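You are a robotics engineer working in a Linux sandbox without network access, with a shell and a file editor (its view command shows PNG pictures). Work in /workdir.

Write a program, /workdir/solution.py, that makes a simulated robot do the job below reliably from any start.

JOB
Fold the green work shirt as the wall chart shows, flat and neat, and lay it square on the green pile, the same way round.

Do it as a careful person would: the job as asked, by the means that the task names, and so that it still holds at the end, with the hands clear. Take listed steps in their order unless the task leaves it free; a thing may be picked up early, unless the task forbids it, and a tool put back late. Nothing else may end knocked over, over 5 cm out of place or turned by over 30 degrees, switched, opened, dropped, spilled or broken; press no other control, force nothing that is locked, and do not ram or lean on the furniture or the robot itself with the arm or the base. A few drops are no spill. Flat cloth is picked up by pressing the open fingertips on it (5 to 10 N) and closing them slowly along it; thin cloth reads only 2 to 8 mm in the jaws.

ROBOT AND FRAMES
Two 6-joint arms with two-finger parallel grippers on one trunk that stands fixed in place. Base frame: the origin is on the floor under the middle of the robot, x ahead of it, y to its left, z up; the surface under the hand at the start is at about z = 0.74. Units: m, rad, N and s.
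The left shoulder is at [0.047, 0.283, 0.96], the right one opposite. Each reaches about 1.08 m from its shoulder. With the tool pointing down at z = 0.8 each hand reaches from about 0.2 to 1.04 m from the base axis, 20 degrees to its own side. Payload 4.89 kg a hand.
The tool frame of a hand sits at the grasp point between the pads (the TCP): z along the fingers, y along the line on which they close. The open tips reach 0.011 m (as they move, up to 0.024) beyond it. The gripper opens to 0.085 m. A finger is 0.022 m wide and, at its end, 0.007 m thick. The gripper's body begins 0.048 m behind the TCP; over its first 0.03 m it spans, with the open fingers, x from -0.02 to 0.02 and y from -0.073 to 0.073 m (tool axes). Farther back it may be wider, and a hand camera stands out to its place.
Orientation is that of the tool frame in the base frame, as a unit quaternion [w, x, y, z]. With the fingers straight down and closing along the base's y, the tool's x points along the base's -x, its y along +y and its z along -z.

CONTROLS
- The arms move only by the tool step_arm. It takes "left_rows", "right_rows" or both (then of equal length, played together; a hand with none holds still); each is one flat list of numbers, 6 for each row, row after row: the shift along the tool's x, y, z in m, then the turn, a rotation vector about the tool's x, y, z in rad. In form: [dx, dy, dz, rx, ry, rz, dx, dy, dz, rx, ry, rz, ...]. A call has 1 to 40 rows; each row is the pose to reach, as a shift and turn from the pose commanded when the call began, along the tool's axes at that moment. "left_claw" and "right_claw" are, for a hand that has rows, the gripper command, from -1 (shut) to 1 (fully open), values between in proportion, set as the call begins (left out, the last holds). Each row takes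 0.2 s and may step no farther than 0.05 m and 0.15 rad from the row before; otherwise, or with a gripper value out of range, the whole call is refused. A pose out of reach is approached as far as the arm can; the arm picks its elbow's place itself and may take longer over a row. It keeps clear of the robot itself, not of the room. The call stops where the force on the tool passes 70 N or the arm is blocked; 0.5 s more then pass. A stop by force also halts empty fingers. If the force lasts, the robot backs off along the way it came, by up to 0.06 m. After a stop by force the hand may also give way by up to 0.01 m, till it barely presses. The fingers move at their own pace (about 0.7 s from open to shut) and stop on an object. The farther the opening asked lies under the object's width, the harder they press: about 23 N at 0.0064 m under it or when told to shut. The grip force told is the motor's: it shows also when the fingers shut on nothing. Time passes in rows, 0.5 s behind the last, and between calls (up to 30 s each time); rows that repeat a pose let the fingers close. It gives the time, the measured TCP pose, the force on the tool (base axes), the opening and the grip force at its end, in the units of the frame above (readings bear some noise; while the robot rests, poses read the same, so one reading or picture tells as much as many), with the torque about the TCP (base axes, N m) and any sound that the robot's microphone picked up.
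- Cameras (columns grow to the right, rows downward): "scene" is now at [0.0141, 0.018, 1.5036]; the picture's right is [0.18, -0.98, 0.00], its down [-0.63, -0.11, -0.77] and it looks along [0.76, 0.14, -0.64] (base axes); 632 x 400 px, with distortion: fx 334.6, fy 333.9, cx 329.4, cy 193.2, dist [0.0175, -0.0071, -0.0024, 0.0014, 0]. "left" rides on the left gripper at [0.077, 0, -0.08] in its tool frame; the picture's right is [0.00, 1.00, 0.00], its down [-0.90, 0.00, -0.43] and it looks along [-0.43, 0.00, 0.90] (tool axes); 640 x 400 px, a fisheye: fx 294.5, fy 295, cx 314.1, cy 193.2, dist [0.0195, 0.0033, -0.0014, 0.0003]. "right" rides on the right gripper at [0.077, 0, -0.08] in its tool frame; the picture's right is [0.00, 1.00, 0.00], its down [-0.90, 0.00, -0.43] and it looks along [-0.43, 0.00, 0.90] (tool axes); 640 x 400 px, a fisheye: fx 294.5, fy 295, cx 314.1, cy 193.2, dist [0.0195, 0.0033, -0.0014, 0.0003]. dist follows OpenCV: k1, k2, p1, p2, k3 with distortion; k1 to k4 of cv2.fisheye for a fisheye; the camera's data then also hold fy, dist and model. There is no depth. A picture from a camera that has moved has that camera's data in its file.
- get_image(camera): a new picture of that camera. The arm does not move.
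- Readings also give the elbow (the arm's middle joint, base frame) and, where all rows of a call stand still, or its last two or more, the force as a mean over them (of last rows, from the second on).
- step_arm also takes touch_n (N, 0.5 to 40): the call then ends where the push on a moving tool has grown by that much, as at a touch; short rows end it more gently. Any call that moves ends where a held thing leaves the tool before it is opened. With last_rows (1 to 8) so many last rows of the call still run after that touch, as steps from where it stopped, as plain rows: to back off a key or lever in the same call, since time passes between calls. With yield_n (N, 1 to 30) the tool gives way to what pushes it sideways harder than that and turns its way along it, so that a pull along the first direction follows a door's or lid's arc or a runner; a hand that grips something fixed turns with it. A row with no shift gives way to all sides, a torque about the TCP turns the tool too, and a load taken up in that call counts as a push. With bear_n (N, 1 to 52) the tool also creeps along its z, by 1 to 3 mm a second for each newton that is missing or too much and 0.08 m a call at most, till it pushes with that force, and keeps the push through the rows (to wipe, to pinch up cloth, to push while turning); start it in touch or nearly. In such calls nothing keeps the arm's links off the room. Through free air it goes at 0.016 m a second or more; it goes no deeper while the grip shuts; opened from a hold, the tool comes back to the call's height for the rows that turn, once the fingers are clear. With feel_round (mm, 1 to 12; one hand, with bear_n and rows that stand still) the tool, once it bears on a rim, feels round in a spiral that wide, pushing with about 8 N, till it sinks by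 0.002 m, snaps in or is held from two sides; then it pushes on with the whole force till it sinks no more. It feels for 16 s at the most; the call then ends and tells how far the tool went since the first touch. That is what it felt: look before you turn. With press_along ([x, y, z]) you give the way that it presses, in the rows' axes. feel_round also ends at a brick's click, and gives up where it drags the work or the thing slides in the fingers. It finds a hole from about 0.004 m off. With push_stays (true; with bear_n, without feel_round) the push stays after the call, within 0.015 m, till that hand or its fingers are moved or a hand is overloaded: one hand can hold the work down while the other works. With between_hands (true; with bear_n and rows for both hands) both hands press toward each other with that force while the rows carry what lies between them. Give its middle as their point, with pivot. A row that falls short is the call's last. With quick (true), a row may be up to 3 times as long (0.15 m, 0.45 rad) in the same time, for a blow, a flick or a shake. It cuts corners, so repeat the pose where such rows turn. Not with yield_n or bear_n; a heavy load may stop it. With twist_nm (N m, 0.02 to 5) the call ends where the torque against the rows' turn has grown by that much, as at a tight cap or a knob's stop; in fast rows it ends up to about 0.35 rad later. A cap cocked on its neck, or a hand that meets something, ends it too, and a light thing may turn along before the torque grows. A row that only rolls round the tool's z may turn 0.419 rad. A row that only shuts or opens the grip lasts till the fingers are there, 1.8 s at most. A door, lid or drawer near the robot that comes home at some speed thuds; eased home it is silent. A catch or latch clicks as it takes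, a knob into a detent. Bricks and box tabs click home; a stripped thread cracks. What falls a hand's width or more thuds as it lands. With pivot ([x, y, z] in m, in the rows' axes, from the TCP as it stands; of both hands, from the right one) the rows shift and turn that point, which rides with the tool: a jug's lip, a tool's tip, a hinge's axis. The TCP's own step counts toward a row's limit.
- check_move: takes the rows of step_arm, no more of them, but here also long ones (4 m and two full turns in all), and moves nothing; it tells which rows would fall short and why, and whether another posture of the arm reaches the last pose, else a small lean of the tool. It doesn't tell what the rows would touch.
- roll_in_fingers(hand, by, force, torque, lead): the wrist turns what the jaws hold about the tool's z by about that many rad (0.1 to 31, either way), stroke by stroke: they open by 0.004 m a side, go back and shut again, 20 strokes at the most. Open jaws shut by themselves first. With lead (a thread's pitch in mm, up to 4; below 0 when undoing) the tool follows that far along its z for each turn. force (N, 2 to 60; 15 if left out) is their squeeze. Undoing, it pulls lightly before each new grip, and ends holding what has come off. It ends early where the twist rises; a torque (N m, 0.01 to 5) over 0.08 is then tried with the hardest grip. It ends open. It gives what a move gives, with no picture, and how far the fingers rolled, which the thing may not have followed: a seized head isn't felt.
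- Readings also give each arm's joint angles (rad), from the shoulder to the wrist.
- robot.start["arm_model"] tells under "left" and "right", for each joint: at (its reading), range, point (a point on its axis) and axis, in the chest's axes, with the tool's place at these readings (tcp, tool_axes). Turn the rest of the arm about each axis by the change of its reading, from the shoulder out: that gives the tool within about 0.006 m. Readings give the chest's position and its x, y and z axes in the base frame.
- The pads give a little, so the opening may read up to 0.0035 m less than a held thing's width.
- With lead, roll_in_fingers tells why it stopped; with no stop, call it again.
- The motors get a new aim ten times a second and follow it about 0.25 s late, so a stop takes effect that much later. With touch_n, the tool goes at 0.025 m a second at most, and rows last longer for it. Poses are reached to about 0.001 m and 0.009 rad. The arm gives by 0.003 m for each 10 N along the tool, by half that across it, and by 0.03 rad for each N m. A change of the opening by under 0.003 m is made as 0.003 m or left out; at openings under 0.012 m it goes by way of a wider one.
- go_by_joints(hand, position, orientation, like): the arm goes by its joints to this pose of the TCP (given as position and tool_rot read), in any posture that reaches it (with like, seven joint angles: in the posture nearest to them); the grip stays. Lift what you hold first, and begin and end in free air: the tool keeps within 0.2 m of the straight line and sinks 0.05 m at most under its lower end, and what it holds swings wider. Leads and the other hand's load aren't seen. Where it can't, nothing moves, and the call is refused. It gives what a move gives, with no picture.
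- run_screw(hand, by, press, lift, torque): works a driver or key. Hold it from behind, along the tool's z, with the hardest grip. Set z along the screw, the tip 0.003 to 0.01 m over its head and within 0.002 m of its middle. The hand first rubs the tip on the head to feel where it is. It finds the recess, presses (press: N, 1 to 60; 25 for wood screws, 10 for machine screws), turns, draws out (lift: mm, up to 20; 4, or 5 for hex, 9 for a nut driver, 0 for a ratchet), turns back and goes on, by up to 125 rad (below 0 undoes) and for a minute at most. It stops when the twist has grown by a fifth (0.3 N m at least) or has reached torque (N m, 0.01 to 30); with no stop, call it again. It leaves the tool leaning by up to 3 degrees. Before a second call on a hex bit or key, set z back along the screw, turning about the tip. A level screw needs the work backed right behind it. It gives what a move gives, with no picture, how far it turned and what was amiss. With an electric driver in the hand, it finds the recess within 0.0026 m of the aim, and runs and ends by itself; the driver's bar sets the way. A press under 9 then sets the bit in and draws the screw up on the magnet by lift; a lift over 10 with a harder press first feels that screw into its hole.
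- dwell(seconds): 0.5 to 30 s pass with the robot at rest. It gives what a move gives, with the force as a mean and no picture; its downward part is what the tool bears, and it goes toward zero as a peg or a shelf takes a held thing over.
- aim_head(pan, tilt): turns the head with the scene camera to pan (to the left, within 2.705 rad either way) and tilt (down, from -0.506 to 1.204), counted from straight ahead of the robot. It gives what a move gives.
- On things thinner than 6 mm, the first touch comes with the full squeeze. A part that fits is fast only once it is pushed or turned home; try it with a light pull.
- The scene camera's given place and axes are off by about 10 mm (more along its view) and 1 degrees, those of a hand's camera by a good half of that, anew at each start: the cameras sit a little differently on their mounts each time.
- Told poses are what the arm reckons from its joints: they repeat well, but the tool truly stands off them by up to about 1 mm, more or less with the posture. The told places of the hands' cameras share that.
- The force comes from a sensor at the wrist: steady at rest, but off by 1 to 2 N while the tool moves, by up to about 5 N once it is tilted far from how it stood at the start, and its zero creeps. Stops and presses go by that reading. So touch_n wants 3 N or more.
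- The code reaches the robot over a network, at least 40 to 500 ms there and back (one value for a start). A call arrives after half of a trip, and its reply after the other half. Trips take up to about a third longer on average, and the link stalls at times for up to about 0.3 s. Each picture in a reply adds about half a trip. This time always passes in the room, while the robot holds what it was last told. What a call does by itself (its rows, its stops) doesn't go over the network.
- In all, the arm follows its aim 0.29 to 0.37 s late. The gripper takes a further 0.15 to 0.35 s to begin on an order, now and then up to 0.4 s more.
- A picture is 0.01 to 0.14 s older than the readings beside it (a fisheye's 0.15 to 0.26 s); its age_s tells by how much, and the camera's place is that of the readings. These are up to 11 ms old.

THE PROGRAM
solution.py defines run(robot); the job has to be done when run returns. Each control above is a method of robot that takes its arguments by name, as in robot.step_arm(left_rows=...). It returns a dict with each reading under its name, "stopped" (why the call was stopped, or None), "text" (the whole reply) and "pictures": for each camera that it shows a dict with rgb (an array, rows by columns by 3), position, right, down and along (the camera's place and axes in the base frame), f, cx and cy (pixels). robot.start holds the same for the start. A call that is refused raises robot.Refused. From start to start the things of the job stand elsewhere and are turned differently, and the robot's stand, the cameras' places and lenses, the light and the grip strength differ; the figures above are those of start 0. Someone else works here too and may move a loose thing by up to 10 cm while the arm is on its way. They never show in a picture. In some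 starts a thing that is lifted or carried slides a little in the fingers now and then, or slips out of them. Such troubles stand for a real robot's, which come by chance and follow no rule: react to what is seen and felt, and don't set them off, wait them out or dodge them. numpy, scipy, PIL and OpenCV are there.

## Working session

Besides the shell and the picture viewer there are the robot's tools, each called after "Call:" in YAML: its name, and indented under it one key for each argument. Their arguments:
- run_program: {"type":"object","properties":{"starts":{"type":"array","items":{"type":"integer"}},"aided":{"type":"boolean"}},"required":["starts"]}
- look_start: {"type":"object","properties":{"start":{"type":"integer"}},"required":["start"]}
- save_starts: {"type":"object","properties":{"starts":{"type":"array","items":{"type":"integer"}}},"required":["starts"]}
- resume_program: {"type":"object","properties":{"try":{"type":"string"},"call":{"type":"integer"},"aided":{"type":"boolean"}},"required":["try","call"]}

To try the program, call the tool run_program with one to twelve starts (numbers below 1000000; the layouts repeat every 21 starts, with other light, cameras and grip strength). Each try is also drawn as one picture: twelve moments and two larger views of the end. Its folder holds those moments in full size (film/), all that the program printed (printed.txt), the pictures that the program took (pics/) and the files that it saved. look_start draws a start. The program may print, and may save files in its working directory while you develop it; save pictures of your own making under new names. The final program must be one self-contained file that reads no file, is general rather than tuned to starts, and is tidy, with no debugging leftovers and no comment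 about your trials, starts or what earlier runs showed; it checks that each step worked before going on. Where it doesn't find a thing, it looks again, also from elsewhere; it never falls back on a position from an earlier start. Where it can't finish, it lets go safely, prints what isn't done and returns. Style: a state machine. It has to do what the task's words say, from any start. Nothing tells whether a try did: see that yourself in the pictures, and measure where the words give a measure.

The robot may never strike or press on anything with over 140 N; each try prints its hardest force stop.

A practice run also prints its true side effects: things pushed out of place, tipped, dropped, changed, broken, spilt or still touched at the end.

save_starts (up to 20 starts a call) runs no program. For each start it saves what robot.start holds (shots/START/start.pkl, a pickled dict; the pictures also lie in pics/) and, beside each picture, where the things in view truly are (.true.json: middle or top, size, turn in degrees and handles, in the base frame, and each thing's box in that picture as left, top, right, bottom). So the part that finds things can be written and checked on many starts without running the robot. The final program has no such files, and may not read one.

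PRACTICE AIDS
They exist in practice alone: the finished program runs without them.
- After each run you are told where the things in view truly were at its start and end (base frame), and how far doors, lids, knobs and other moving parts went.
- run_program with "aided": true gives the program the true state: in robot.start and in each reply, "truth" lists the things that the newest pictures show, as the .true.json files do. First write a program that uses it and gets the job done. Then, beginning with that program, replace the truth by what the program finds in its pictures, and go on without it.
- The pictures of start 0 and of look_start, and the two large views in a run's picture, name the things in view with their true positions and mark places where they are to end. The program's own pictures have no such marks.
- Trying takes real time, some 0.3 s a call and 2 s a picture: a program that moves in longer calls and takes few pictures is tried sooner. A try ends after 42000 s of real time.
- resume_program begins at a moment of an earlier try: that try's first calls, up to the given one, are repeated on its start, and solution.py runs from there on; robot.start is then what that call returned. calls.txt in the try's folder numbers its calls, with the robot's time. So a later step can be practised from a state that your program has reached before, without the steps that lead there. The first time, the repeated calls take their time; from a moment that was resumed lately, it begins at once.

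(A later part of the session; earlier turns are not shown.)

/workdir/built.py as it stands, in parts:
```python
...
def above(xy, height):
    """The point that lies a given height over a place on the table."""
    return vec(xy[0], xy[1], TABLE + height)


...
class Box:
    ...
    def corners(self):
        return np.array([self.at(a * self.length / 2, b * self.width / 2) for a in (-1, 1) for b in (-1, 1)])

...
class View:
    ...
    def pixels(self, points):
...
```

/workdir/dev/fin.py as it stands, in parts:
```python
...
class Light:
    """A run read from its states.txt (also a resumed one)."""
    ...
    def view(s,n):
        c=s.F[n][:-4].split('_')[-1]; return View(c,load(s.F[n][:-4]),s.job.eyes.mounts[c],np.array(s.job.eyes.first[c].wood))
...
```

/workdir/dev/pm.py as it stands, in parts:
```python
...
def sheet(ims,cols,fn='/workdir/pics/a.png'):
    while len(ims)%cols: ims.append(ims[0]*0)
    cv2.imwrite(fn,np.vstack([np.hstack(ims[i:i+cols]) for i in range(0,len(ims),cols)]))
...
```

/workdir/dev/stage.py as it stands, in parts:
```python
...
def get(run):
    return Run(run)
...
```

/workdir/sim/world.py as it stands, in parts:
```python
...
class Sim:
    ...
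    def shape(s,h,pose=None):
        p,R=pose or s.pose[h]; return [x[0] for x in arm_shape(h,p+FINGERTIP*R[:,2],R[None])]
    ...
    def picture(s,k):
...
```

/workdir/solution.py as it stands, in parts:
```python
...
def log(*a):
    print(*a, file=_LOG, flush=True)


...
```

View /workdir/pics/a.png

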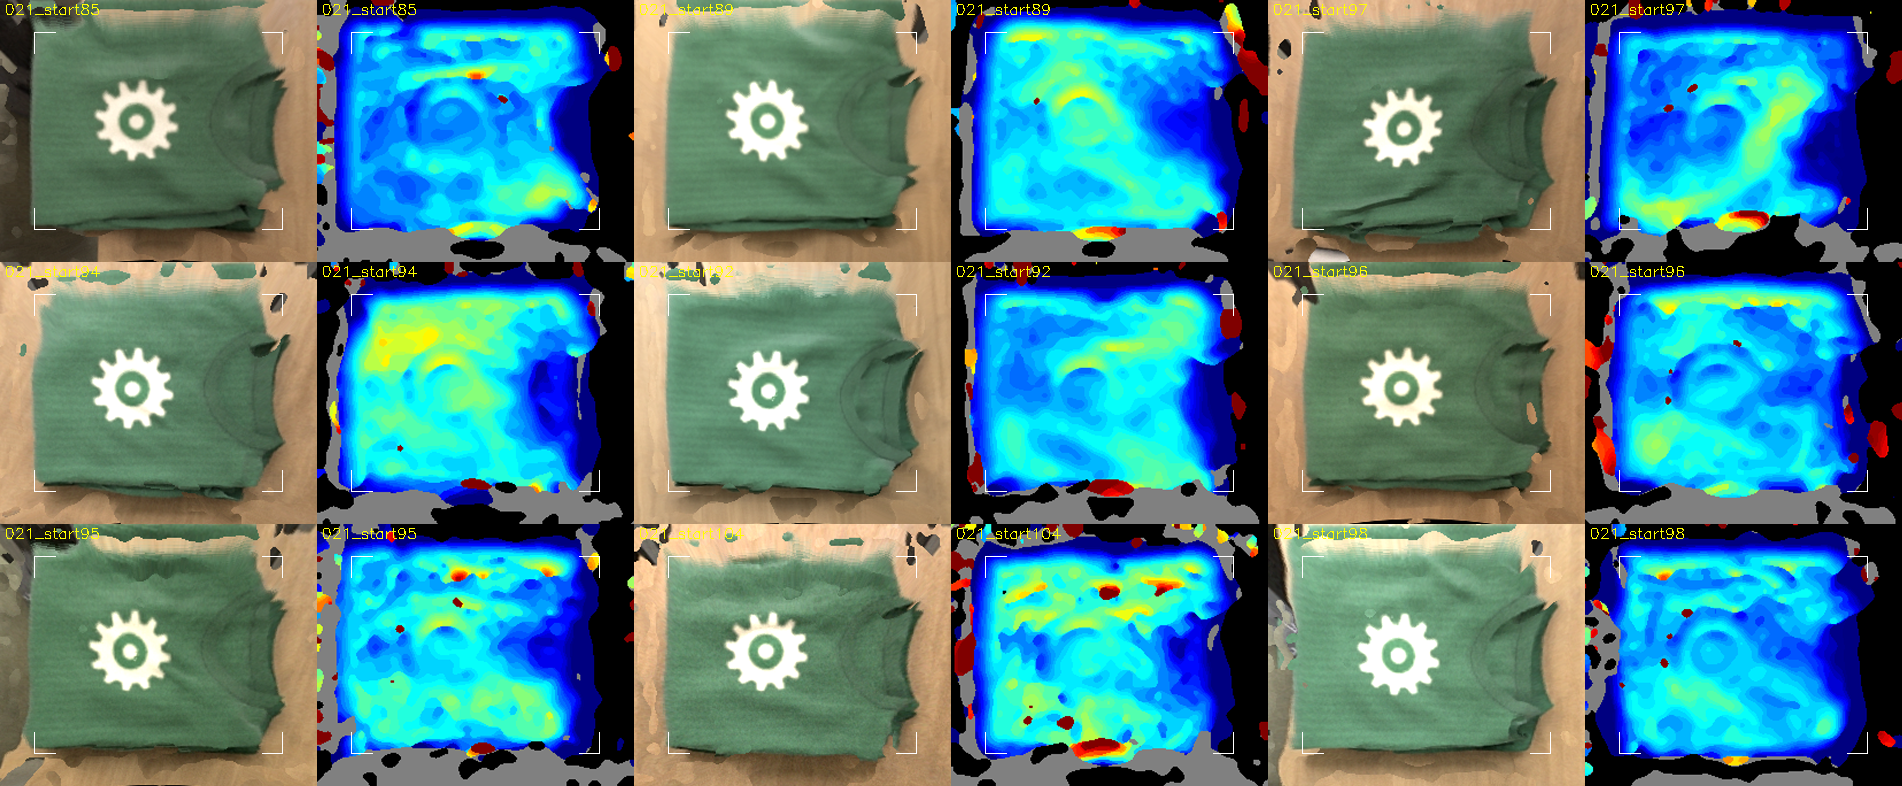

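```bash
cd /workdir && for d in runs/0{14,15,16,17,18,19,21}_*; do if grep -q "^#[0-9]* return_pile step" $d/log.txt 2>/dev/null; then echo "== $d $(grep -o 'self.slide_pile(self.pile_home[^)]*)' $d/solution.py)"; awk '/^#[0-9]+ (fetch_pile|return_pile) step_arm rows=[0-9]+ \{\}/{p=1; s=$2; next} p&&/right/{print "   ",s,$0; p=0}' $d/log.txt | cut -c1-120; grep "folded green" $d/log.txt | head -2 | cut -c1-140;  grep "folded green" $d/log.txt | tail -2 | cut -c1-140; fi; done 2>&1 | sed "s/T {'name': 'folded green shirt', //; s/'size': \[0.286, 0.372, 0.02\], //" | head -230
```

```text
== runs/017_start22 self.slide_pile(self.pile_home - self.room.pile.middle, 0.5)
    fetch_pile      right [0.7563, -0.6538, 0.7606] F [0.1, -1.4, 0.1] w 0.0851
    fetch_pile      right [0.7548, -0.6807, 0.9225] F [-0.2, -0.2, -0.1] w 0.0851
    fetch_pile      right [0.7199, -0.4991, 0.7604] F [1.0, 0.8, -0.4] w 0.0851
    fetch_pile      right [0.7459, -0.4987, 0.9231] F [-0.2, 0.7, -1.0] w 0.0851
    return_pile      right [0.5201, -0.5984, 0.7629] F [-0.3, 8.1, 11.7] w 0.0877
    return_pile      right [0.5193, -0.576, 0.8334] F [-0.1, -1.4, -0.7] w 0.0848
    return_pile      right [0.519, -0.5698, 0.9196] F [-0.1, -1.1, -0.8] w 0.0848
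     'centre': [0.754, -0.762, 0.769], 'yaw': -93.0, 'tilt': 0, 'foot_top_z':
     'centre': [0.771, -0.763, 0.749], 'yaw': -96.0, 'tilt': 0, 'foot_top_z':
     'centre': [0.527, -0.751, 0.769], 'yaw': -87.0, 'tilt': 0, 'foot_top_z':
     'centre': [0.546, -0.74, 0.749], 'yaw': -89.0, 'tilt': 0, 'foot_top_z': 
== runs/017_start23 self.slide_pile(self.pile_home - self.room.pile.middle, 0.5)
    fetch_pile      right [0.547, -0.6829, 0.7609] F [-0.4, -2.8, 1.1] w 0.085
    fetch_pile      right [0.5534, -0.711, 0.9224] F [0.0, -0.6, -0.5] w 0.0846
    return_pile      right [0.5216, -0.597, 0.7587] F [-2.5, 2.7, -1.8] w 0.085
    return_pile      right [0.5129, -0.5674, 0.9202] F [-2.7, 0.4, -2.2] w 0.085
     'centre': [0.565, -0.752, 0.769], 'yaw': -77.0, 'tilt': 0, 'foot_top_z':
     'centre': [0.577, -0.74, 0.749], 'yaw': -79.0, 'tilt': 0, 'foot_top_z': 
     'centre': [0.579, -0.745, 0.769], 'yaw': -69.0, 'tilt': 0, 'foot_top_z':
     'centre': [0.592, -0.747, 0.749], 'yaw': -71.0, 'tilt': 0, 'foot_top_z':
== runs/017_start30 self.slide_pile(self.pile_home - self.room.pile.middle, 0.5)
    fetch_pile      right [0.7669, -0.7035, 0.7609] F [-0.8, -1.8, 0.8] w 0.085
    fetch_pile      right [0.7666, -0.7292, 0.9233] F [-0.3, -0.2, -0.2] w 0.085
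    fetch_pile      right [0.7262, -0.551, 0.7617] F [2.5, 0.1, 1.3] w 0.085
    fetch_pile      right [0.7555, -0.5488, 0.9229] F [-0.3, -0.4, 0.1] w 0.085
    return_pile      right [0.5329, -0.6465, 0.7636] F [-0.7, 9.8, 14.4] w 0.0881
    return_pile      right [0.5307, -0.6251, 0.8341] F [0.7, -1.1, -0.5] w 0.0846
    return_pile #138 return_pile step_arm rows=17 {'quick': True, 'right_claw': 1.0} t=237.3 wall=6870 stopped=None
    return_pile      right [0.565, -0.8129, 0.7656] F [-11.1, -1.4, 18.5] w 0.0881
    return_pile      right [0.5437, -0.8141, 0.8332] F [0.6, -0.4, 0.7] w 0.0846
    return_pile      right [0.5375, -0.8139, 0.9204] F [0.3, -0.1, 0.7] w 0.0846
     'centre': [0.771, -0.797, 0.769], 'yaw': -87.0, 'tilt': 0, 'foot_top_z':
     'centre': [0.787, -0.79, 0.749], 'yaw': -90.0, 'tilt': 0, 'foot_top_z': 
     'centre': [0.761, -0.778, 0.769], 'yaw': -82.0, 'tilt': 0, 'foot_top_z':
     'centre': [0.746, -0.761, 0.749], 'yaw': -84.0, 'tilt': 0, 'foot_top_z':
== runs/017_start32 self.slide_pile(self.pile_home - self.room.pile.middle, 0.5)
    fetch_pile      right [0.7228, -0.5845, 0.7614] F [0.2, -1.7, 0.8] w 0.0851
    fetch_pile      right [0.7305, -0.6136, 0.9225] F [-0.2, 0.3, -0.7] w 0.0849
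    return_pile      right [0.6774, -0.447, 0.7616] F [-2.1, 6.7, 10.0] w 0.0867
    return_pile      right [0.6699, -0.4264, 0.823] F [0.1, -0.3, 0.6] w 0.0849
     'centre': [0.731, -0.606, 0.769], 'yaw': -76.0, 'tilt': 0, 'foot_top_z':
     'centre': [0.744, -0.595, 0.749], 'yaw': -79.0, 'tilt': 0, 'foot_top_z':
     'centre': [0.674, -0.437, 0.769], 'yaw': -72.0, 'tilt': 0, 'foot_top_z':
     'centre': [0.688, -0.439, 0.749], 'yaw': -74.0, 'tilt': 0, 'foot_top_z':
== runs/018_start48 self.slide_pile(self.pile_home - self.room.pile.middle, 0.5)
    fetch_pile      right [0.6891, -0.4166, 0.7612] F [-0.3, -1.7, 0.7] w 0.0851
    fetch_pile      right [0.8491, -0.2785, 0.7608] F [1.7, 0.0, 0.7] w 0.0851
    return_pile      right [0.6408, -0.3237, 0.764] F [-0.4, 10.3, 13.1] w 0.087
    return_pile      right [0.4768, -0.4621, 0.7608] F [-4.7, 0.7, 5.8] w 0.0855
     'centre': [0.68, -0.496, 0.769], 'yaw': -98.0, 'tilt': 0, 'foot_top_z': 
     'centre': [0.696, -0.497, 0.749], 'yaw': -101.0, 'tilt': 0, 'foot_top_z'
     'centre': [0.67, -0.475, 0.769], 'yaw': -94.0, 'tilt': 0, 'foot_top_z': 
     'centre': [0.68, -0.476, 0.749], 'yaw': -96.0, 'tilt': 0, 'foot_top_z': 
== runs/018_start54 self.slide_pile(self.pile_home - self.room.pile.middle, 0.5)
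    fetch_pile      right [0.6138, -0.5445, 0.7622] F [-0.7, -2.1, 1.7] w 0.0851
    return_pile      right [0.6121, -0.4583, 0.7643] F [-0.6, 9.4, 11.8] w 0.0871
     'centre': [0.611, -0.627, 0.769], 'yaw': -92.0, 'tilt': 0, 'foot_top_z':
     'centre': [0.628, -0.626, 0.749], 'yaw': -95.0, 'tilt': 0, 'foot_top_z':
     'centre': [0.612, -0.611, 0.769], 'yaw': -89.0, 'tilt': 0, 'foot_top_z':
     'centre': [0.633, -0.601, 0.749], 'yaw': -91.0, 'tilt': 0, 'foot_top_z':
== runs/018_start58 self.slide_pile(self.pile_home - self.room.pile.middle, 0.5)
    fetch_pile      right [0.6286, -0.5487, 0.7615] F [-0.1, -2.1, 1.5] w 0.0853
    return_pile      right [0.6002, -0.3712, 0.7625] F [-0.9, 6.7, 9.9] w 0.0868
     'centre': [0.626, -0.529, 0.769], 'yaw': -79.0, 'tilt': 0, 'foot_top_z':
     'centre': [0.64, -0.515, 0.749], 'yaw': -82.0, 'tilt': 0, 'foot_top_z': 
     'centre': [0.631, -0.52, 0.769], 'yaw': -80.0, 'tilt': 0, 'foot_top_z': 
     'centre': [0.643, -0.51, 0.749], 'yaw': -81.0, 'tilt': 0, 'foot_top_z': 
== runs/018_start61 self.slide_pile(self.pile_home - self.room.pile.middle, 0.5)
    fetch_pile      right [0.6825, -0.5031, 0.7616] F [1.1, -1.9, -0.2] w 0.0847
    return_pile      right [0.6498, -0.3509, 0.7625] F [-2.0, 9.1, 8.4] w 0.0869
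     'centre': [0.685, -0.51, 0.769], 'yaw': -79.0, 'tilt': 0, 'foot_top_z': 
     'centre': [0.698, -0.497, 0.749], 'yaw': -81.0, 'tilt': 0, 'foot_top_z':
     'centre': [0.684, -0.499, 0.769], 'yaw': -78.0, 'tilt': 0, 'foot_top_z':
     'centre': [0.698, -0.49, 0.749], 'yaw': -79.0, 'tilt': 0, 'foot_top_z': 
== runs/018_start62 self.slide_pile(self.pile_home - self.room.pile.middle, 0.5)
    fetch_pile      right [0.6025, -0.5676, 0.762] F [0.1, -0.7, 0.9] w 0.0853
    return_pile      right [0.5621, -0.3568, 0.7607] F [-1.2, 7.7, 7.3] w 0.0867
     'centre': [0.597, -0.516, 0.769], 'yaw': -83.0, 'tilt': 0, 'foot_top_z':
     'centre': [0.611, -0.503, 0.749], 'yaw': -86.0, 'tilt': 0, 'foot_top_z':
     'centre': [0.596, -0.504, 0.769], 'yaw': -79.0, 'tilt': 0, 'foot_top_z':
     'centre': [0.612, -0.495, 0.749], 'yaw': -82.0, 'tilt': 0, 'foot_top_z':
== runs/019_start63 self.slide_pile(self.pile_home - self.room.pile.middle, 0.5)
    fetch_pile #93 fetch_pile step_arm rows=12 {'quick': True, 'right_claw': 1.0} t=176.6 wall=10091 stopped=None
    fetch_pile      right [0.6844, -0.3673, 0.762] F [-1.0, -3.0, 1.7] w 0.0853
    return_pile      right [0.6843, -0.2602, 0.7636] F [0.6, 7.7, 9.4] w 0.0867
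     'centre': [0.68, -0.424, 0.769], 'yaw': -95.0, 'tilt': 0, 'foot_top_z': 
     'centre': [0.697, -0.427, 0.749], 'yaw': -98.0, 'tilt': 0, 'foot_top_z':
     'centre': [0.688, -0.413, 0.769], 'yaw': -91.0, 'tilt': 0, 'foot_top_z':
     'centre': [0.708, -0.412, 0.749], 'yaw': -94.0, 'tilt': 0, 'foot_top_z':
== runs/019_start66 self.slide_pile(self.pile_home - self.room.pile.middle, 0.5)
    fetch_pile      right [0.5779, -0.45, 0.7616] F [-0.3, -1.4, 2.1] w 0.0852
    return_pile      right [0.605, -0.2515, 0.762] F [1.3, 5.2, 6.8] w 0.0868
     'centre': [0.585, -0.415, 0.769], 'yaw': -100.0, 'tilt': 0, 'foot_top_z'
     'centre': [0.601, -0.414, 0.749], 'yaw': -102.0, 'tilt': 0, 'foot_top_z'
     'centre': [0.586, -0.402, 0.769], 'yaw': -99.0, 'tilt': 0, 'foot_top_z':
     'centre': [0.602, -0.407, 0.749], 'yaw': -100.0, 'tilt': 0, 'foot_top_z'
== runs/019_start78 self.slide_pile(self.pile_home - self.room.pile.middle, 0.5)
    fetch_pile      right [0.6681, -0.3934, 0.7612] F [-0.1, -1.2, 0.3] w 0.0853
    return_pile      right [0.6726, -0.2774, 0.7626] F [0.2, 8.1, 10.7] w 0.087
     'centre': [0.667, -0.446, 0.769], 'yaw': -94.0, 'tilt': 0, 'foot_top_z':
     'centre': [0.684, -0.448, 0.749], 'yaw': -96.0, 'tilt': 0, 'foot_top_z':
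     'centre': [0.674, -0.43, 0.769], 'yaw': -92.0, 'tilt': 0, 'foot_top_z': 
     'centre': [0.691, -0.427, 0.749], 'yaw': -94.0, 'tilt': 0, 'foot_top_z':
== runs/021_start104 self.slide_pile(self.pile_home - self.room.pile.middle, 0.5)
    fetch_pile      right [0.602, -0.5611, 0.7614] F [0.5, -2.0, 1.4] w 0.0853
    return_pile      right [0.5709, -0.3536, 0.7609] F [-0.9, 6.9, 6.3] w 0.0868
     'centre': [0.597, -0.516, 0.769], 'yaw': -83.0, 'tilt': 0, 'foot_top_z':
     'centre': [0.611, -0.503, 0.749], 'yaw': -86.0, 'tilt': 0, 'foot_top_z':
     'centre': [0.596, -0.503, 0.769], 'yaw': -82.0, 'tilt': 0, 'foot_top_z':
     'centre': [0.61, -0.492, 0.749], 'yaw': -84.0, 'tilt': 0, 'foot_top_z': 
== runs/021_start85 self.slide_pile(self.pile_home - self.room.pile.middle, 0.5)
    fetch_pile      right [0.7504, -0.7945, 0.761] F [-0.6, -1.2, -0.4] w 0.0851
    fetch_pile      right [0.759, -0.6565, 0.7609] F [-0.4, -3.1, -0.2] w 0.0851
    fetch_pile      right [0.8456, -0.5025, 0.7611] F [1.7, -1.4, 0.0] w 0.0851
    fetch_pile      right [0.7168, -0.5006, 0.7616] F [1.9, -1.0, -0.5] w 0.0851
    return_pile      right [0.5165, -0.4591, 0.7617] F [-1.1, 4.8, 7.9] w 0.0863
    return_pile      right [0.5181, -0.5978, 0.7634] F [-0.5, 6.7, 12.3] w 0.0882
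    return_pile      right [0.4326, -0.7555, 0.7632] F [-10.5, -1.9, 11.1] w 0.0866
    return_pile      right [0.5469, -0.7521, 0.7674] F [-16.5, -2.8, 20.9] w 0.0882
     'centre': [0.754, -0.762, 0.769], 'yaw': -93.0, 'tilt': 0, 'foot_top_z':
     'centre': [0.768, -0.502, 0.769], 'yaw': -92.0, 'tilt': 0, 'foot_top_z':
     'centre': [0.744, -0.743, 0.769], 'yaw': -87.0, 'tilt': 0, 'foot_top_z':
     'centre': [0.727, -0.731, 0.749], 'yaw': -89.0, 'tilt': 0, 'foot_top_z':
== runs/021_start86 self.slide_pile(self.pile_home - self.room.pile.middle, 0.5)
    fetch_pile      right [0.5734, -0.7913, 0.7614] F [-0.3, -1.4, -0.3] w 0.0853
    fetch_pile      right [0.5471, -0.6819, 0.7612] F [0.2, -1.5, 0.2] w 0.0853
    return_pile      right [0.4899, -0.4813, 0.7612] F [-2.4, 8.0, 9.8] w 0.0868
    return_pile      right [0.5213, -0.59, 0.7626] F [-1.5, 8.9, 12.4] w 0.0875
     'centre': [0.565, -0.752, 0.769], 'yaw': -77.0, 'tilt': 0, 'foot_top_z':
     'centre': [0.577, -0.74, 0.749], 'yaw': -79.0, 'tilt': 0, 'foot_top_z': 
     'centre': [0.56, -0.737, 0.769], 'yaw': -75.0, 'tilt': 0, 'foot_top_z': 
     'centre': [0.574, -0.726, 0.749], 'yaw': -76.0, 'tilt': 0, 'foot_top_z':
== runs/021_start92 self.slide_pile(self.pile_home - self.room.pile.middle, 0.5)
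    fetch_pile      right [0.559, -0.4935, 0.7613] F [-1.1, -1.3, 1.1] w 0.0847
    return_pile      right [0.5752, -0.2896, 0.7611] F [0.0, 6.5, 6.9] w 0.0865
     'centre': [0.566, -0.456, 0.769], 'yaw': -97.0, 'tilt': 0, 'foot_top_z':
     'centre': [0.582, -0.457, 0.749], 'yaw': -100.0, 'tilt': 0, 'foot_top_z'
     'centre': [0.569, -0.442, 0.769], 'yaw': -94.0, 'tilt': 0, 'foot_top_z':
     'centre': [0.588, -0.45, 0.749], 'yaw': -97.0, 'tilt': 0, 'foot_top_z': 
== runs/021_start93 self.slide_pile(self.pile_home - self.room.pile.middle, 0.5)
    fetch_pile      right [0.768, -0.8357, 0.7616] F [-0.9, -2.7, 1.2] w 0.0847
    fetch_pile      right [0.7617, -0.7018, 0.7614] F [-0.5, -2.6, 0.9] w 0.0847
    fetch_pile      right [0.8326, -0.5415, 0.7612] F [2.1, 0.5, 1.6] w 0.0847
    fetch_pile      right [0.7214, -0.5519, 0.761] F [1.3, 0.0, -0.2] w 0.0847
    return_pile      right [0.5137, -0.529, 0.7617] F [-1.6, 7.5, 7.5] w 0.0866
    return_pile      right [0.5318, -0.6624, 0.7656] F [-3.1, 12.5, 17.1] w 0.0877
    return_pile      right [0.4606, -0.8317, 0.7617] F [-7.3, -1.4, 7.7] w 0.0866
    return_pile      right [0.5618, -0.8165, 0.7647] F [-10.4, -2.3, 14.6] w 0.0881
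     'centre': [0.753, -0.547, 0.769], 'yaw': -85.0, 'tilt': 0, 'foot_top_z':
     'centre': [0.769, -0.545, 0.749], 'yaw': -87.0, 'tilt': 0, 'foot_top_z':
     'centre': [0.755, -0.778, 0.769], 'yaw': -78.0, 'tilt': 0, 'foot_top_z':
     'centre': [0.742, -0.757, 0.749], 'yaw': -82.0, 'tilt': 0, 'foot_top_z':
== runs/021_start95 self.slide_pile(self.pile_home - self.room.pile.middle, 0.5)
    fetch_pile      right [0.7447, -0.6707, 0.7617] F [0.0, -2.0, 0.7] w 0.0851
    fetch_pile      right [0.7228, -0.5814, 0.7623] F [-0.5, -2.4, 1.4] w 0.0851
    fetch_pile      right [0.7618, -0.4119, 0.761] F [1.2, 1.1, 1.0] w 0.0851
    return_pile      right [0.5469, -0.3978, 0.7609] F [-3.4, 6.4, 6.7] w 0.0861
    return_pile      right [0.5729, -0.4835, 0.7623] F [-3.5, 7.7, 9.9] w 0.0872
    return_pile      right [0.5322, -0.6572, 0.7639] F [-10.0, -3.6, 12.7] w 0.088
     'centre': [0.73, -0.606, 0.769], 'yaw': -75.0, 'tilt': 0, 'foot_top_z': 
     'centre': [0.684, -0.432, 0.769], 'yaw': -74.0, 'tilt': 0, 'foot_top_z':
     'centre': [0.72, -0.597, 0.769], 'yaw': -73.0, 'tilt': 0, 'foot_top_z': 
     'centre': [0.712, -0.599, 0.749], 'yaw': -74.0, 'tilt': 0, 'foot_top_z':
== runs/021_start96 self.slide_pile(self.pile_home - self.room.pile.middle, 0.5)
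    fetch_pile      right [0.6106, -0.6664, 0.7613] F [-0.5, -2.3, 1.6] w 0.0852
    fetch_pile      right [0.6142, -0.551, 0.7615] F [-0.1, -2.0, 1.4] w 0.0852
    return_pile      right [0.6109, -0.3449, 0.7617] F [-0.8, 6.6, 7.5] w 0.0864
    return_pile      right [0.6125, -0.4591, 0.7634] F [-1.4, 9.7, 11.3] w 0.0876
     'centre': [0.611, -0.627, 0.769], 'yaw': -92.0, 'tilt': 0, 'foot_top_z':
     'centre': [0.628, -0.626, 0.749], 'yaw': -95.0, 'tilt': 0, 'foot_top_z':
     'centre': [0.613, -0.612, 0.769], 'yaw': -90.0, 'tilt': 0, 'foot_top_z':
     'centre': [0.633, -0.604, 0.749], 'yaw': -91.0, 'tilt': 0, 'foot_top_z':
```

```bash
cd /workdir/dev && cat lat.py; python lat.py 021 | cut -c1-220; grep "green work" ../runs/021_start92/log.txt | tail -1
```

```text
"""lateral symmetry: neck and gear against the packet's middle line"""
from ck import *
for pre in sys.argv[1:]:
  for d in sorted(glob.glob(f'/workdir/runs/{pre}*')):
    run=d.split('/')[-1]
    if not frozen(run,'check',0): continue
    out=[run]
    g=views(run,'fold_hem_up'); R,V,ns=g; s=Shape(V,R.room); o,up,ac=R.job.measure_from_hem(s); T=R.T[ns[-1]]
    near=s.profile(o,up,-ac,.03,.64); far=s.profile(o,up,ac,.03,.64)
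    at=lambda p,a,b:np.median(p[(p[:,0]>a)&(p[:,0]<b),1])
    out.append('strip near %s far %s neck %s hemc %s |'%([round(-at(near,a,a+.1),3) for a in(.03,.28,.52)],[round(at(far,a,a+.1),3) for a in(.03,.28,.52)],round((vec(*T['neck'][:2])-o)@ac,3),[round((vec(*q[:2])-o)@ac,3) for q in T['own_corners'][:2]]))
    R=Light(run,'turn_over'); p=R.job.packet; T=R.T[R.n]
    out.append('packet w %.3f neck %.3f |'%(p.width,-p.local(vec(*T['neck'][:2]))[1]))
    R,V,ns=views(run,'check'); p=R.room.pile; T=R.T[ns[0]]; C=p.local(np.array(T['corners'])[:,:2]); C=C[np.lexsort((C[:,1],C[:,0]>0))]
    out.append('end corners lat %s neck %.3f mid %.3f'%(C[:,1].round(3),p.local(vec(*T['neck'][:2]))[1],p.local(vec(*T['centre'][:2]))[1]))
    print(*out)
021_start102 strip near [np.float64(-0.002), np.float64(0.003), np.float64(nan)] far [np.float64(0.258), np.float64(0.268), np.float64(nan)] neck 0.147 hemc [np.float64(0.093), np.float64(0.179)] | packet w 0.282 neck 0.
021_start104 strip near [np.float64(-0.003), np.float64(0.002), np.float64(-0.003)] far [np.float64(0.257), np.float64(0.272), np.float64(0.277)] neck 0.133 hemc [np.float64(0.06), np.float64(0.148)] | packet w 0.282 nec
021_start85 strip near [np.float64(-0.007), np.float64(-0.0), np.float64(-0.015)] far [np.float64(0.262), np.float64(0.27), np.float64(0.275)] neck 0.136 hemc [np.float64(0.082), np.float64(0.207)] | packet w 0.288 neck 
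021_start86 strip near [np.float64(-0.002), np.float64(0.002), np.float64(-0.006)] far [np.float64(0.262), np.float64(0.267), np.float64(0.268)] neck 0.133 hemc [np.float64(0.11), np.float64(0.183)] | packet w 0.280 neck
021_start89 strip near [np.float64(-0.003), np.float64(0.001), np.float64(-0.012)] far [np.float64(0.259), np.float64(0.271), np.float64(0.272)] neck 0.134 hemc [np.float64(0.091), np.float64(0.167)] | packet w 0.289 nec
021_start92 strip near [np.float64(-0.005), np.float64(0.001), np.float64(-0.01)] far [np.float64(0.253), np.float64(0.269), np.float64(0.277)] neck 0.151 hemc [np.float64(0.101), np.float64(0.182)] | packet w 0.277 neck
021_start93 strip near [np.float64(-0.005), np.float64(0.001), np.float64(-0.01)] far [np.float64(0.25), np.float64(0.258), np.float64(0.258)] neck 0.127 hemc [np.float64(0.045), np.float64(0.123)] | packet w 0.269 neck 
021_start94 strip near [np.float64(-0.008), np.float64(0.001), np.float64(-0.006)] far [np.float64(0.254), np.float64(0.266), np.float64(0.27)] neck 0.13 hemc [np.float64(0.09), np.float64(0.154)] | packet w 0.280 neck 0
021_start95 strip near [np.float64(-0.004), np.float64(0.001), np.float64(-0.009)] far [np.float64(0.258), np.float64(0.273), np.float64(0.278)] neck 0.127 hemc [np.float64(0.073), np.float64(0.179)] | packet w 0.286 nec
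021_start96 strip near [np.float64(-0.004), np.float64(0.0), np.float64(-0.005)] far [np.float64(0.254), np.float64(0.268), np.float64(0.274)] neck 0.138 hemc [np.float64(0.088), np.float64(0.161)] | packet w 0.282 neck 
021_start97 strip near [np.float64(-0.004), np.float64(0.003), np.float64(-0.005)] far [np.float64(0.261), np.float64(0.271), np.float64(0.275)] neck 0.143 hemc [np.float64(0.103), np.float64(0.208)] | packet w 0.277 nec
021_start98 strip near [np.float64(-0.007), np.float64(0.002), np.float64(-0.017)] far [np.float64(0.243), np.float64(0.267), np.float64(0.269)] neck 0.146 hemc [np.float64(0.093), np.float64(0.159)] | packet w 0.282 nec
     T {'name': 'green work shirt', 'centre': [0.546, -0.435, 0.791], 'corners': [[0.386, -0.557, 0.787], [0.695, -0.584, 0.808], [0.719, -0.313, 0.787], [0.4, -0.285, 0.788]], 'top_z': 0.814, 'own_corners': [[0.7, -0.372, 0.787], [0.619, -0.583, 0.79], [0.583, -0.393, 0.787], [0.602, -0.472, 0.789]], 'lies_open': 0.29, 'neck': [0.718, -0.464, 0.781]}
numpy/_core/fromnumeric.py:3860: RuntimeWarning: Mean of empty slice.
  return _methods._mean(a, axis=axis, dtype=dtype,
numpy/_core/_methods.py:144: RuntimeWarning: invalid value encountered in scalar divide
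  ret = ret.dtype.type(ret / rcount)
```

```bash
cd /workdir/dev && cat h3.py; python h3.py 021 | cut -c1-240; cat ck.py
```

```text
"""h3.py prefix: the hem fold in numbers (along the shirt, from the hem's place before)"""
import sys,re,glob,numpy as np
for run in sys.argv[1:]:
  for d in sorted(glob.glob(f'/workdir/runs/{run}*')):
    L=open(d+'/log.txt').read().split('\n'); rec=[]; st=None; var=L[[i for i,l in enumerate(L) if l.startswith('variant')][0]] if any(l.startswith('variant') for l in L) else ''
    for l in L:
        m=re.match(r'#(\d+) (\S+) (\S+) rows=(\d+) (\{.*\})',l)
        if m: rec.append(dict(k=int(m[1]),st=m[2],what=m[3],arg=m[5],T=rec[-1]['T'] if rec else None))
        s=l.strip(); m=re.match(r'(left|right) (\[.*?\]) F (\[.*?\]) w (\S+)',s)
        if m: rec[-1][m[1]]=np.array(eval(m[2])); rec[-1][m[1]+'F']=np.array(eval(m[3])); rec[-1][m[1]+'w']=float(m[4])
        if s.startswith("T {'name': 'green work"): rec[-1]['T']=eval(s[2:])
    H=[i for i,r in enumerate(rec) if r['st']=='fold_hem_up' and r['what']=='step_arm']
    if len(H)<4: continue
    a,b,c=rec[H[0]],rec[H[-1]],next(r for r in rec[H[-1]+1:] if r['what']=='step_arm'); g=next(rec[i] for i in H if 'bear_n' in rec[i]['arg'] and 'claw' in rec[i]['arg'])
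    hem=np.array(a['T']['own_corners'])[:2,:2].mean(0); up=np.array(a['T']['neck'][:2])-hem; up/=np.linalg.norm(up); f=lambda p:float((np.array(p)[...,:2]-hem).reshape(-1,2).mean(0)@up)
    S=[eval(l,{"array":lambda x:("__arr__",x)}) for l in open(d+'/states.txt')]; j=next(s for s in S if s[1]=='measure_packet')[2][2]
    drag=np.linalg.norm(np.array(j['shirt_at'][1])-np.array(j['packet'][2]['middle'][1]))
    fold=lambda T:np.sort((np.array(T['corners'])[:,:2]-hem)@up)[:2].mean()
    print(d.split('/')[-1],'drag %.3f'%drag,'neck0 %.3f grip %.3f w %.4f %.4f'%(f(a['T']['neck']),f([g['left'],g['right']]),g['leftw'],g['rightw']),
      '| end: hand %.3f neck %.3f hem %.3f fold %.3f'%(f([b['left'],b['right']]),f(b['T']['neck']),f(b['T']['own_corners'][:2]),fold(b['T'])),
      '| after: neck %.3f hem %.3f fold %.3f top %.3f'%(f(c['T']['neck']),f(c['T']['own_corners'][:2]),fold(c['T']),c['T']['top_z']-.74),'drawn-drag %.3f'%(f(a['T']['neck'])-f(c['T']['neck'])-drag),'short %.3f'%(f(c['T']['neck'])-f(c['T']['own_corners'][:2])),var[8:])
021_start102 drag 0.186 neck0 0.651 grip 0.021 w 0.0077 0.0065 | end: hand 0.369 neck 0.450 hem 0.362 fold 0.103 | after: neck 0.449 hem 0.407 fold 0.102 top 0.041 drawn-drag 0.016 short 0.042 None
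021_start104 drag 0.189 neck0 0.651 grip 0.019 w 0.0047 0.0061 | end: hand 0.363 neck 0.448 hem 0.353 fold 0.099 | after: neck 0.470 hem 0.424 fold 0.123 top 0.039 drawn-drag -0.007 short 0.046 None
021_start85 drag 0.309 neck0 0.653 grip 0.030 w 0.0065 0.0068 | end: hand 0.254 neck 0.337 hem 0.240 fold -0.010 | after: neck 0.339 hem 0.285 fold -0.009 top 0.050 drawn-drag 0.005 short 0.054 None
021_start86 drag 0.306 neck0 0.654 grip 0.024 w 0.0047 0.0068 | end: hand 0.250 neck 0.326 hem 0.231 fold -0.014 | after: neck 0.326 hem 0.287 fold -0.014 top 0.044 drawn-drag 0.023 short 0.039 None
021_start89 drag 0.146 neck0 0.642 grip 0.019 w 0.0064 0.0048 | end: hand 0.407 neck 0.494 hem 0.410 fold 0.147 | after: neck 0.512 hem 0.461 fold 0.168 top 0.037 drawn-drag -0.016 short 0.050 None
021_start92 drag 0.198 neck0 0.644 grip 0.020 w 0.0044 0.0073 | end: hand 0.356 neck 0.434 hem 0.348 fold 0.087 | after: neck 0.479 hem 0.407 fold 0.138 top 0.046 drawn-drag -0.033 short 0.072 None
021_start93 drag 0.315 neck0 0.634 grip 0.015 w 0.0067 0.0048 | end: hand 0.230 neck 0.301 hem 0.210 fold -0.028 | after: neck 0.321 hem 0.269 fold -0.002 top 0.043 drawn-drag -0.002 short 0.053 None
021_start94 drag 0.155 neck0 0.642 grip 0.021 w 0.0044 0.0060 | end: hand 0.400 neck 0.482 hem 0.385 fold 0.133 | after: neck 0.499 hem 0.447 fold 0.155 top 0.045 drawn-drag -0.012 short 0.052 None
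021_start95 drag 0.301 neck0 0.642 grip 0.027 w 0.0065 0.0065 | end: hand 0.262 neck 0.339 hem 0.255 fold -0.002 | after: neck 0.348 hem 0.305 fold 0.011 top 0.043 drawn-drag -0.007 short 0.043 None
021_start96 drag 0.318 neck0 0.644 grip 0.022 w 0.0048 0.0063 | end: hand 0.237 neck 0.316 hem 0.229 fold -0.027 | after: neck 0.318 hem 0.281 fold -0.025 top 0.040 drawn-drag 0.008 short 0.037 None
021_start97 drag 0.110 neck0 0.656 grip 0.019 w 0.0063 0.0048 | end: hand 0.444 neck 0.525 hem 0.439 fold 0.189 | after: neck 0.571 hem 0.534 fold 0.239 top 0.054 drawn-drag -0.025 short 0.036 None
021_start98 drag 0.134 neck0 0.639 grip 0.027 w 0.0065 0.0068 | end: hand 0.427 neck 0.506 hem 0.410 fold 0.166 | after: neck 0.511 hem 0.475 fold 0.172 top 0.038 drawn-drag -0.006 short 0.036 None
"""ck.py prefix: what the checks measure in real runs"""
from fin import *
def views(run,state,k=0,count=2):
    if not frozen(run,state,0): return None
    R=Light(run,state,k); ns=[n for n in sorted(R.F) if n>R.n and R.state.get(n)==state and 'scene' not in R.F[n]][:count]
    return (R,[R.view(n) for n in ns],ns) if ns else None
if __name__=='__main__':
  for pre in sys.argv[1:]:
    for d in sorted(glob.glob(f'/workdir/runs/{pre}*')):
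        run=d.split('/')[-1]; out=[]
        def tryit(f):
            try: f()
            except Unlike as e: out.append('UNLIKE '+str(e))
        def a():
            g=views(run,'smooth_first_side',0,1)
            if not g: return
            R,V,_=g; s=Shape(V,R.room); o,up,ac=R.job.measure_from_hem(s)
            out.append('first %.3f'%((s.tip(lambda p:p@(ac-up))[0]-o)@ac))
        def b():
            g=views(run,'fold_second_side')
            if not g: return
            R,V,_=g; s=Shape(V,R.room); o,up,ac=R.job.measure_from_hem(s)
            c=s.tip(lambda p:p@(ac-up))[0]; sl=s.tip(lambda p:p@(ac+.25*up))[0]; pr=s.find_print(CLOTH_HEIGHT)
            out.append('| corner %.3f sleeve %.3f at %.3f print %s'%((c-o)@ac,(sl-o)@ac,(sl-o)@up,pr and pr.middle.round(2)))
        def c():
            g=views(run,'fold_hem_up')
            if not g: return
            R,V,_=g; s=Shape(V,R.room); o,up,ac=R.job.measure_from_hem(s); w=s.profile(o,up,ac,.03,.45)[:,1]
            out.append('| n %d w %s dev90 %.3f'%(len(w),np.percentile(w,[0,50,100]).round(3),np.percentile(abs(w-STRIP_WIDTH),90)))
        def e():
            g=views(run,'check')
            if not g: return
            R,V,ns=g; pile=R.room.pile; grid=cells(pile.middle-.3,pile.middle+.3); gear=find_print(V,grid,pile.gear.height+.02)
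            if not gear: out.append('| no gear'); return
            fp=footprint(V,grid,gear.height)
            out.append('| gear %s (pile %s) h %.3f spin %s out %s top %.3f'%(pile.local(gear.middle).round(3),pile.local(pile.gear.middle).round(3),gear.height-pile.gear.height,None if gear.spin is None else round(np.degrees(gear.angle_near(pile.angle)-pile.angle),1),[int((fp&~pile.covers(grid,m)).sum()*CELL**2*1e6) for m in(.015,.025,.035)],R.T[ns[0]]['top_z']-.779))
        for f in(a,b,c,e): tryit(f)
        print(run,*out,flush=True)
```

```bash
cd /workdir/dev && python lat.py 021 2>/dev/null | sed 's/strip.*hemc[^|]*|//' | cut -c1-220; python ck.py 021 2>/dev/null | cut -c1-260; python - <<'E'
import glob,re,numpy as np
# truth in the true pile's frame at check
for d in sorted(glob.glob('/workdir/runs/021_*')):
    L=open(d+'/log.txt').read().split('\n'); st=None; P=[];T=None
    for l in L:
        m=re.match(r'#(\d+) (\S+) ',l)
        if m: st=m[2]
        if st=='return_pile': break
        s=l.strip()
        if s.startswith("T {'name': 'folded green"):
            q=eval(s[2:]); 
            if q['centre'][2]>.76: P=q
        if s.startswith("T {'name': 'green work"): T=eval(s[2:])
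    a=np.radians(P['yaw']+90); A=np.array([[np.cos(a),np.sin(a)],[-np.sin(a),np.cos(a)]]); c=np.array(P['centre'][:2])
    C=(np.array(T['corners'])[:,:2]-c)@A.T; C=C[np.lexsort((C[:,1],C[:,0]>0))]
    print(d[-8:],'along',C[:,0].round(3),'lat',C[:,1].round(3),'neck',((np.array(T['neck'][:2])-c)@A.T).round(3),'mid',((np.array(T['centre'][:2])-c)@A.T).round(3),'open',T['lies_open'])
E
```

```text
021_start102  packet w 0.282 neck 0.012 | end corners lat [-0.132  0.148 -0.135  0.152] neck 0.009 mid 0.008
021_start104  packet w 0.282 neck 0.004 | end corners lat [-0.131  0.14  -0.147  0.149] neck 0.006 mid -0.000
021_start85  packet w 0.288 neck 0.011 | end corners lat [-0.136  0.149 -0.125  0.157] neck 0.009 mid 0.011
021_start86  packet w 0.280 neck 0.011 | end corners lat [-0.11   0.162 -0.113  0.142] neck 0.018 mid 0.017
021_start89  packet w 0.289 neck 0.019 | end corners lat [-0.136  0.148 -0.112  0.153] neck 0.013 mid 0.009
021_start92  packet w 0.277 neck -0.008 | end corners lat [-0.128  0.145 -0.136  0.137] neck -0.015 mid 0.004
021_start93  packet w 0.269 neck 0.004 | end corners lat [-0.124  0.135 -0.114  0.127] neck 0.005 mid 0.003
021_start94  packet w 0.280 neck 0.007 | end corners lat [-0.132  0.143 -0.156  0.146] neck 0.002 mid 0.001
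021_start95  packet w 0.286 neck 0.015 | end corners lat [-0.134  0.151 -0.127  0.14 ] neck 0.010 mid 0.008
021_start96  packet w 0.282 neck 0.015 | end corners lat [-0.118  0.143 -0.134  0.143] neck 0.005 mid 0.009
021_start97  packet w 0.277 neck 0.011 | end corners lat [-0.139  0.136 -0.142  0.148] neck 0.017 mid -0.000
021_start98  packet w 0.282 neck 0.001 | end corners lat [-0.133  0.147 -0.117  0.147] neck -0.003 mid 0.008
021_start102 first 0.347 | corner 0.357 sleeve 0.492 at 0.509 print None | n 42 w [0.254 0.266 0.276] dev90 0.009 | gear [-0.039  0.004] (pile [-0.027  0.   ]) h 0.030 spin 0.4 out [0, 0, 0] top 0.031
021_start104 first 0.332 | corner 0.358 sleeve 0.503 at 0.521 print None | n 42 w [0.247 0.266 0.281] dev90 0.013 | gear [-0.038  0.005] (pile [-0.027 -0.   ]) h 0.030 spin -0.2 out [0, 0, 0] top 0.033
021_start85 first 0.329 | corner 0.340 sleeve 0.496 at 0.511 print None | n 42 w [0.252 0.267 0.272] dev90 0.007 | gear [-0.033  0.014] (pile [-0.027  0.   ]) h 0.028 spin 0.4 out [3018, 1187, 418] top 0.041
021_start86 first 0.337 | corner 0.344 sleeve 0.482 at 0.500 print None | n 42 w [0.26  0.264 0.271] dev90 0.005 | gear [-0.059  0.03 ] (pile [-0.027 -0.   ]) h 0.020 spin -9.5 out [0, 0, 0] top 0.046
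021_start89 first 0.337 | corner 0.354 sleeve 0.497 at 0.522 print None | n 42 w [0.255 0.267 0.275] dev90 0.010 | gear [-0.038  0.015] (pile [-0.027  0.   ]) h 0.032 spin 0.4 out [0, 0, 0] top 0.041
021_start92 first 0.322 | corner 0.352 sleeve 0.504 at 0.512 print None | n 42 w [0.249 0.265 0.275] dev90 0.012 | gear [-0.034  0.003] (pile [-0.027  0.   ]) h 0.028 spin -2.6 out [0, 0, 0] top 0.035
021_start93 first 0.407 | corner 0.407 sleeve 0.470 at 0.540 print None | n 42 w [0.244 0.255 0.26 ] dev90 0.017 | gear [-0.046 -0.003] (pile [-0.027  0.   ]) h 0.032 spin 6.7 out [2481, 987, 381] top 0.046
021_start94 first 0.342 | corner 0.358 sleeve 0.462 at 0.537 print None | n 42 w [0.249 0.26  0.272] dev90 0.013 | gear [-0.039  0.006] (pile [-0.027  0.   ]) h 0.030 spin -0.2 out [0, 0, 0] top 0.036
021_start95 first 0.345 | corner 0.362 sleeve 0.499 at 0.522 print None | n 42 w [0.254 0.269 0.275] dev90 0.010 | gear [-0.042  0.006] (pile [-0.027  0.   ]) h 0.030 spin 1.5 out [3037, 700, 0] top 0.033
021_start96 first 0.335 | corner 0.362 sleeve 0.501 at 0.519 print None | n 42 w [0.25  0.265 0.275] dev90 0.011 | gear [-0.036  0.008] (pile [-0.027 -0.   ]) h 0.026 spin 0.5 out [0, 0, 0] top 0.035
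021_start97 first 0.332 | corner 0.337 sleeve 0.506 at 0.512 print None | n 42 w [0.25  0.27  0.277] dev90 0.011 | gear [-0.034  0.004] (pile [-0.027  0.   ]) h 0.028 spin -0.6 out [0, 0, 0] top 0.041
021_start98 first 0.319 | corner 0.349 sleeve 0.499 at 0.520 print [0.7  0.04] | n 42 w [0.238 0.259 0.273] dev90 0.022 | gear [-0.041  0.001] (pile [-0.027  0.   ]) h 0.028 spin 0.1 out [0, 0, 0] top 0.031
start102 along [-0.176 -0.174  0.126  0.124] lat [-0.137  0.143 -0.133  0.154] neck [0.153 0.012] mid [-0.029  0.006] open 0.28
start104 along [-0.179 -0.178  0.133  0.135] lat [-0.134  0.137 -0.149  0.148] neck [0.15  0.005] mid [-0.023 -0.002] open 0.29
_start85 along [-0.181 -0.18   0.13   0.13 ] lat [-0.139  0.146 -0.123  0.159] neck [0.149 0.012] mid [-0.026  0.011] open 0.29
_start86 along [-0.179 -0.165  0.13   0.145] lat [-0.11   0.163 -0.113  0.143] neck [0.148 0.018] mid [-0.029  0.018] open 0.27
_start89 along [-0.179 -0.172  0.144  0.134] lat [-0.14   0.145 -0.112  0.153] neck [0.158 0.013] mid [-0.026  0.007] open 0.3
_start92 along [-0.176 -0.18   0.136  0.142] lat [-0.128  0.145 -0.134  0.139] neck [ 0.15  -0.013] mid [-0.023  0.005] open 0.28
_start93 along [-0.161 -0.173  0.13   0.152] lat [-0.128  0.13  -0.114  0.127] neck [0.143 0.005] mid [-0.026  0.   ] open 0.26
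_start94 along [-0.179 -0.149  0.118  0.138] lat [-0.13   0.145 -0.156  0.147] neck [0.154 0.002] mid [-0.023  0.002] open 0.29
_start95 along [-0.184 -0.181  0.138  0.136] lat [-0.136  0.149 -0.129  0.138] neck [0.151 0.008] mid [-0.032  0.006] open 0.29
_start96 along [-0.176 -0.167  0.128  0.143] lat [-0.118  0.143 -0.135  0.142] neck [0.154 0.004] mid [-0.023  0.008] open 0.28
_start97 along [-0.191 -0.173  0.103  0.139] lat [-0.142  0.134 -0.142  0.149] neck [0.139 0.018] mid [-0.032 -0.001] open 0.29
_start98 along [-0.18  -0.174  0.136  0.129] lat [-0.138  0.142 -0.119  0.145] neck [ 0.147 -0.004] mid [-0.032  0.004] open 0.28
```

```bash
cd /workdir/dev && cat fin.py | head -60; sed -n 1,223p ../src/s9_debug.py | grep -n "scan" ; for r in 85 86 89 92 93 94 95 96 97 98 102 104; do python f3.py 021_start$r | awk -v r=$r 'BEGIN{printf "%s: ",r} /draw_c|smooth/{for(i=1;i<=NF;i++) if($i=="top") printf "%s%s ",($2=="draw_c"?"d":""),substr($(i+1),4)} END{print ""}'; done
```

```text
"""fin.py run,run,... : the close-ups of the check, in the pile's frame, with the pile's outline."""
from stage import *
def frozen(run,name,k=-1):
    rs=[r for r in (eval(l,{"array":lambda x:("__arr__",x)}) for l in open(f'/workdir/runs/{run}/states.txt')) if r[1]==name]
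    return rs[k] if rs else None
def thaw(o):
    if isinstance(o,tuple) and o and o[0]=='__obj__':
        x=globals()[o[1]].__new__(globals()[o[1]]); x.__dict__.update({k:thaw(v) for k,v in o[2].items()}); return x
    if isinstance(o,tuple) and o and o[0]=='__arr__': return np.array(o[1])
    if type(o) is dict: return {k:thaw(v) for k,v in o.items()}
    return o
class Light:
    """A run read from its states.txt (also a resumed one)."""
    def __init__(s,run,name='check',k=-1):
        s.run=run; s.F=files(run); s.n,_,job,room=frozen(run,name,k); s.job,s.room=thaw(job),thaw(room)
        s.T={}; s.state={}; s.pinch={}; n=0
        for l in open(f'/workdir/runs/{run}/log.txt'):
            m=re.match(r'#(\d+) (\S+)',l)
            if m:
                n=int(m[1]); s.state[n]=m[2]
                if n-1 in s.T: s.T[n]=s.T[n-1]
            if l.startswith('     T') and 'own_corners' in l: s.T[n]=ast.literal_eval(l[7:])
            if l.startswith('     pinch'): s.pinch[n+1]=eval(l[11:])
    def view(s,n):
        c=s.F[n][:-4].split('_')[-1]; return View(c,load(s.F[n][:-4]),s.job.eyes.mounts[c],np.array(s.job.eyes.first[c].wood))
def framed(v,box,h,k=1000,hx=.25,hy=.22):
    px,py=int(2*hx*k),int(2*hy*k); a,b=np.meshgrid((px/2-np.arange(px))/k,(py/2-np.arange(py))/k,indexing='ij')
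    g=(box.middle+a[...,None]*box.along+b[...,None]*box.across).astype('f4'); u,w=v.pixels(np.dstack([g,np.full((px,py),TABLE+h,'f4')]))
    im=np.ascontiguousarray(np.clip(cv2.remap(v.picture['rgb'],u,w,cv2.INTER_CUBIC)*(185/np.exp(v.wood[2])),0,255).astype('u1')[...,::-1])
    p=lambda a,b:(int(round(py/2-b*k)),int(round(px/2-a*k)))
    return im,p
if __name__=='__main__':
    ims=[]; o=dict(name='check',k=-1,h=.05,which=(-2,-1),cols=4); o.update(eval(sys.argv[2]) if len(sys.argv)>2 else {})
    for run in sys.argv[1].split(','):
        if not frozen(run,o['name'],o['k']): continue
        R=Light(run,o['name'],o['k']); pile=R.room.pile; ns=[n for n in looks(R,o['name'],o['k'])]; T=R.T.get(ns[-1])
        for i in o['which']:
            im,p=framed(R.view(ns[i]),pile,o['h'])
            for a in(-1,1):
                for b in(-1,1): cv2.line(im,p(a*.18,b*.143),p(a*.15,b*.143),(0,255,255),1); cv2.line(im,p(a*.18,b*.143),p(a*.18,b*.113),(0,255,255),1)
            if T:
                for q in T['own_corners']+[T['neck']]: cv2.circle(im,p(*pile.local(vec(*q[:2]))),2,(0,0,255),-1)
            cv2.putText(im,f"{run} #{ns[i]} top {T['top_z']-.779:.3f}" if T else run,(4,14),0,.5,(0,255,255),1); ims.append(im)
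        if T: print(run,ns,'own',[[*np.round(pile.local(vec(*q[:2])),3).tolist(),round(q[2]-.779,3)] for q in T['own_corners']+[T['neck']]],'corners',np.round(pile.local(np.array(T['corners'])[:,:2]),3).tolist())
    sheet(ims,o['cols'])
133:def _scan(self):
138:        log('     scan')
147:        _scan(self)
85: d41 41 41 41 41 41 41 41 41 41 41 41 41 41 
86: d50 d50 d49 52 50 51 46 46 46 46 46 46 46 46 46 46 46 46 46 
89: d40 d39 d39 41 41 41 41 40 41 40 40 40 40 40 40 
92: d36 36 36 36 37 36 37 36 36 35 35 35 36 35 36 
93: d48 d48 d48 48 48 48 48 48 48 47 46 48 48 67 74 56 62 
94: d45 d45 d45 44 44 44 43 42 42 42 42 37 36 33 33 34 34 
95: d41 d41 d41 d38 38 37 38 38 38 38 38 35 35 33 33 34 34 33 33 
96: d45 d45 d45 d46 46 46 47 48 47 48 44 44 37 36 35 35 35 35 
97: d56 57 58 57 57 56 57 51 51 38 37 36 36 42 42 
98: d36 d36 d36 35 35 35 35 35 35 36 31 31 31 31 
102: d40 d40 d40 40 40 40 40 40 41 37 36 32 32 32 32 32 32 
104: d40 d40 d40 40 40 40 40 40 40 35 34 33 33 34 34 33 33 
```

```bash
cd /workdir/dev && cat > zo.py <<'E'
"""zo.py run,run : raw pictures of the check (left, right, scene, scans), cropped round the pile and enlarged"""
from fin import *
ims=[]
for run in sys.argv[1].split(','):
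    R=Light(run); pile=R.room.pile
    ns=[n for n in sorted(R.F) if n>R.n and R.state.get(n)=='check' and 'scene' not in R.F[n]]
    for n in [ns[i] for i in eval(sys.argv[2])]:
        v=R.view(n); u,w=v.pixels(np.array([[above(c,.06) for c in pile.corners()]],'f4')); x0,x1,y0,y1=max(u.min()-15,0),u.max()+15,max(w.min()-15,0),w.max()+15
        im=np.clip(v.picture['rgb'][int(y0):int(y1),int(x0):int(x1)]*(230/np.exp(v.wood[2])),0,255).astype('u1')[...,::-1]; s=470/max(im.shape[:2]); im=cv2.resize(im,None,fx=s,fy=s,interpolation=cv2.INTER_CUBIC)
        c=np.zeros((470,470,3),'u1'); c[:im.shape[0],:im.shape[1]]=im[:470,:470]; cv2.putText(c,f'{run} {n}',(4,14),0,.5,(0,255,255),1); ims.append(c)
sheet(ims,4)
E
python zo.py 021_start85,021_start89 "(0,1,2,4)" && echo ok
```

```text
ok
```

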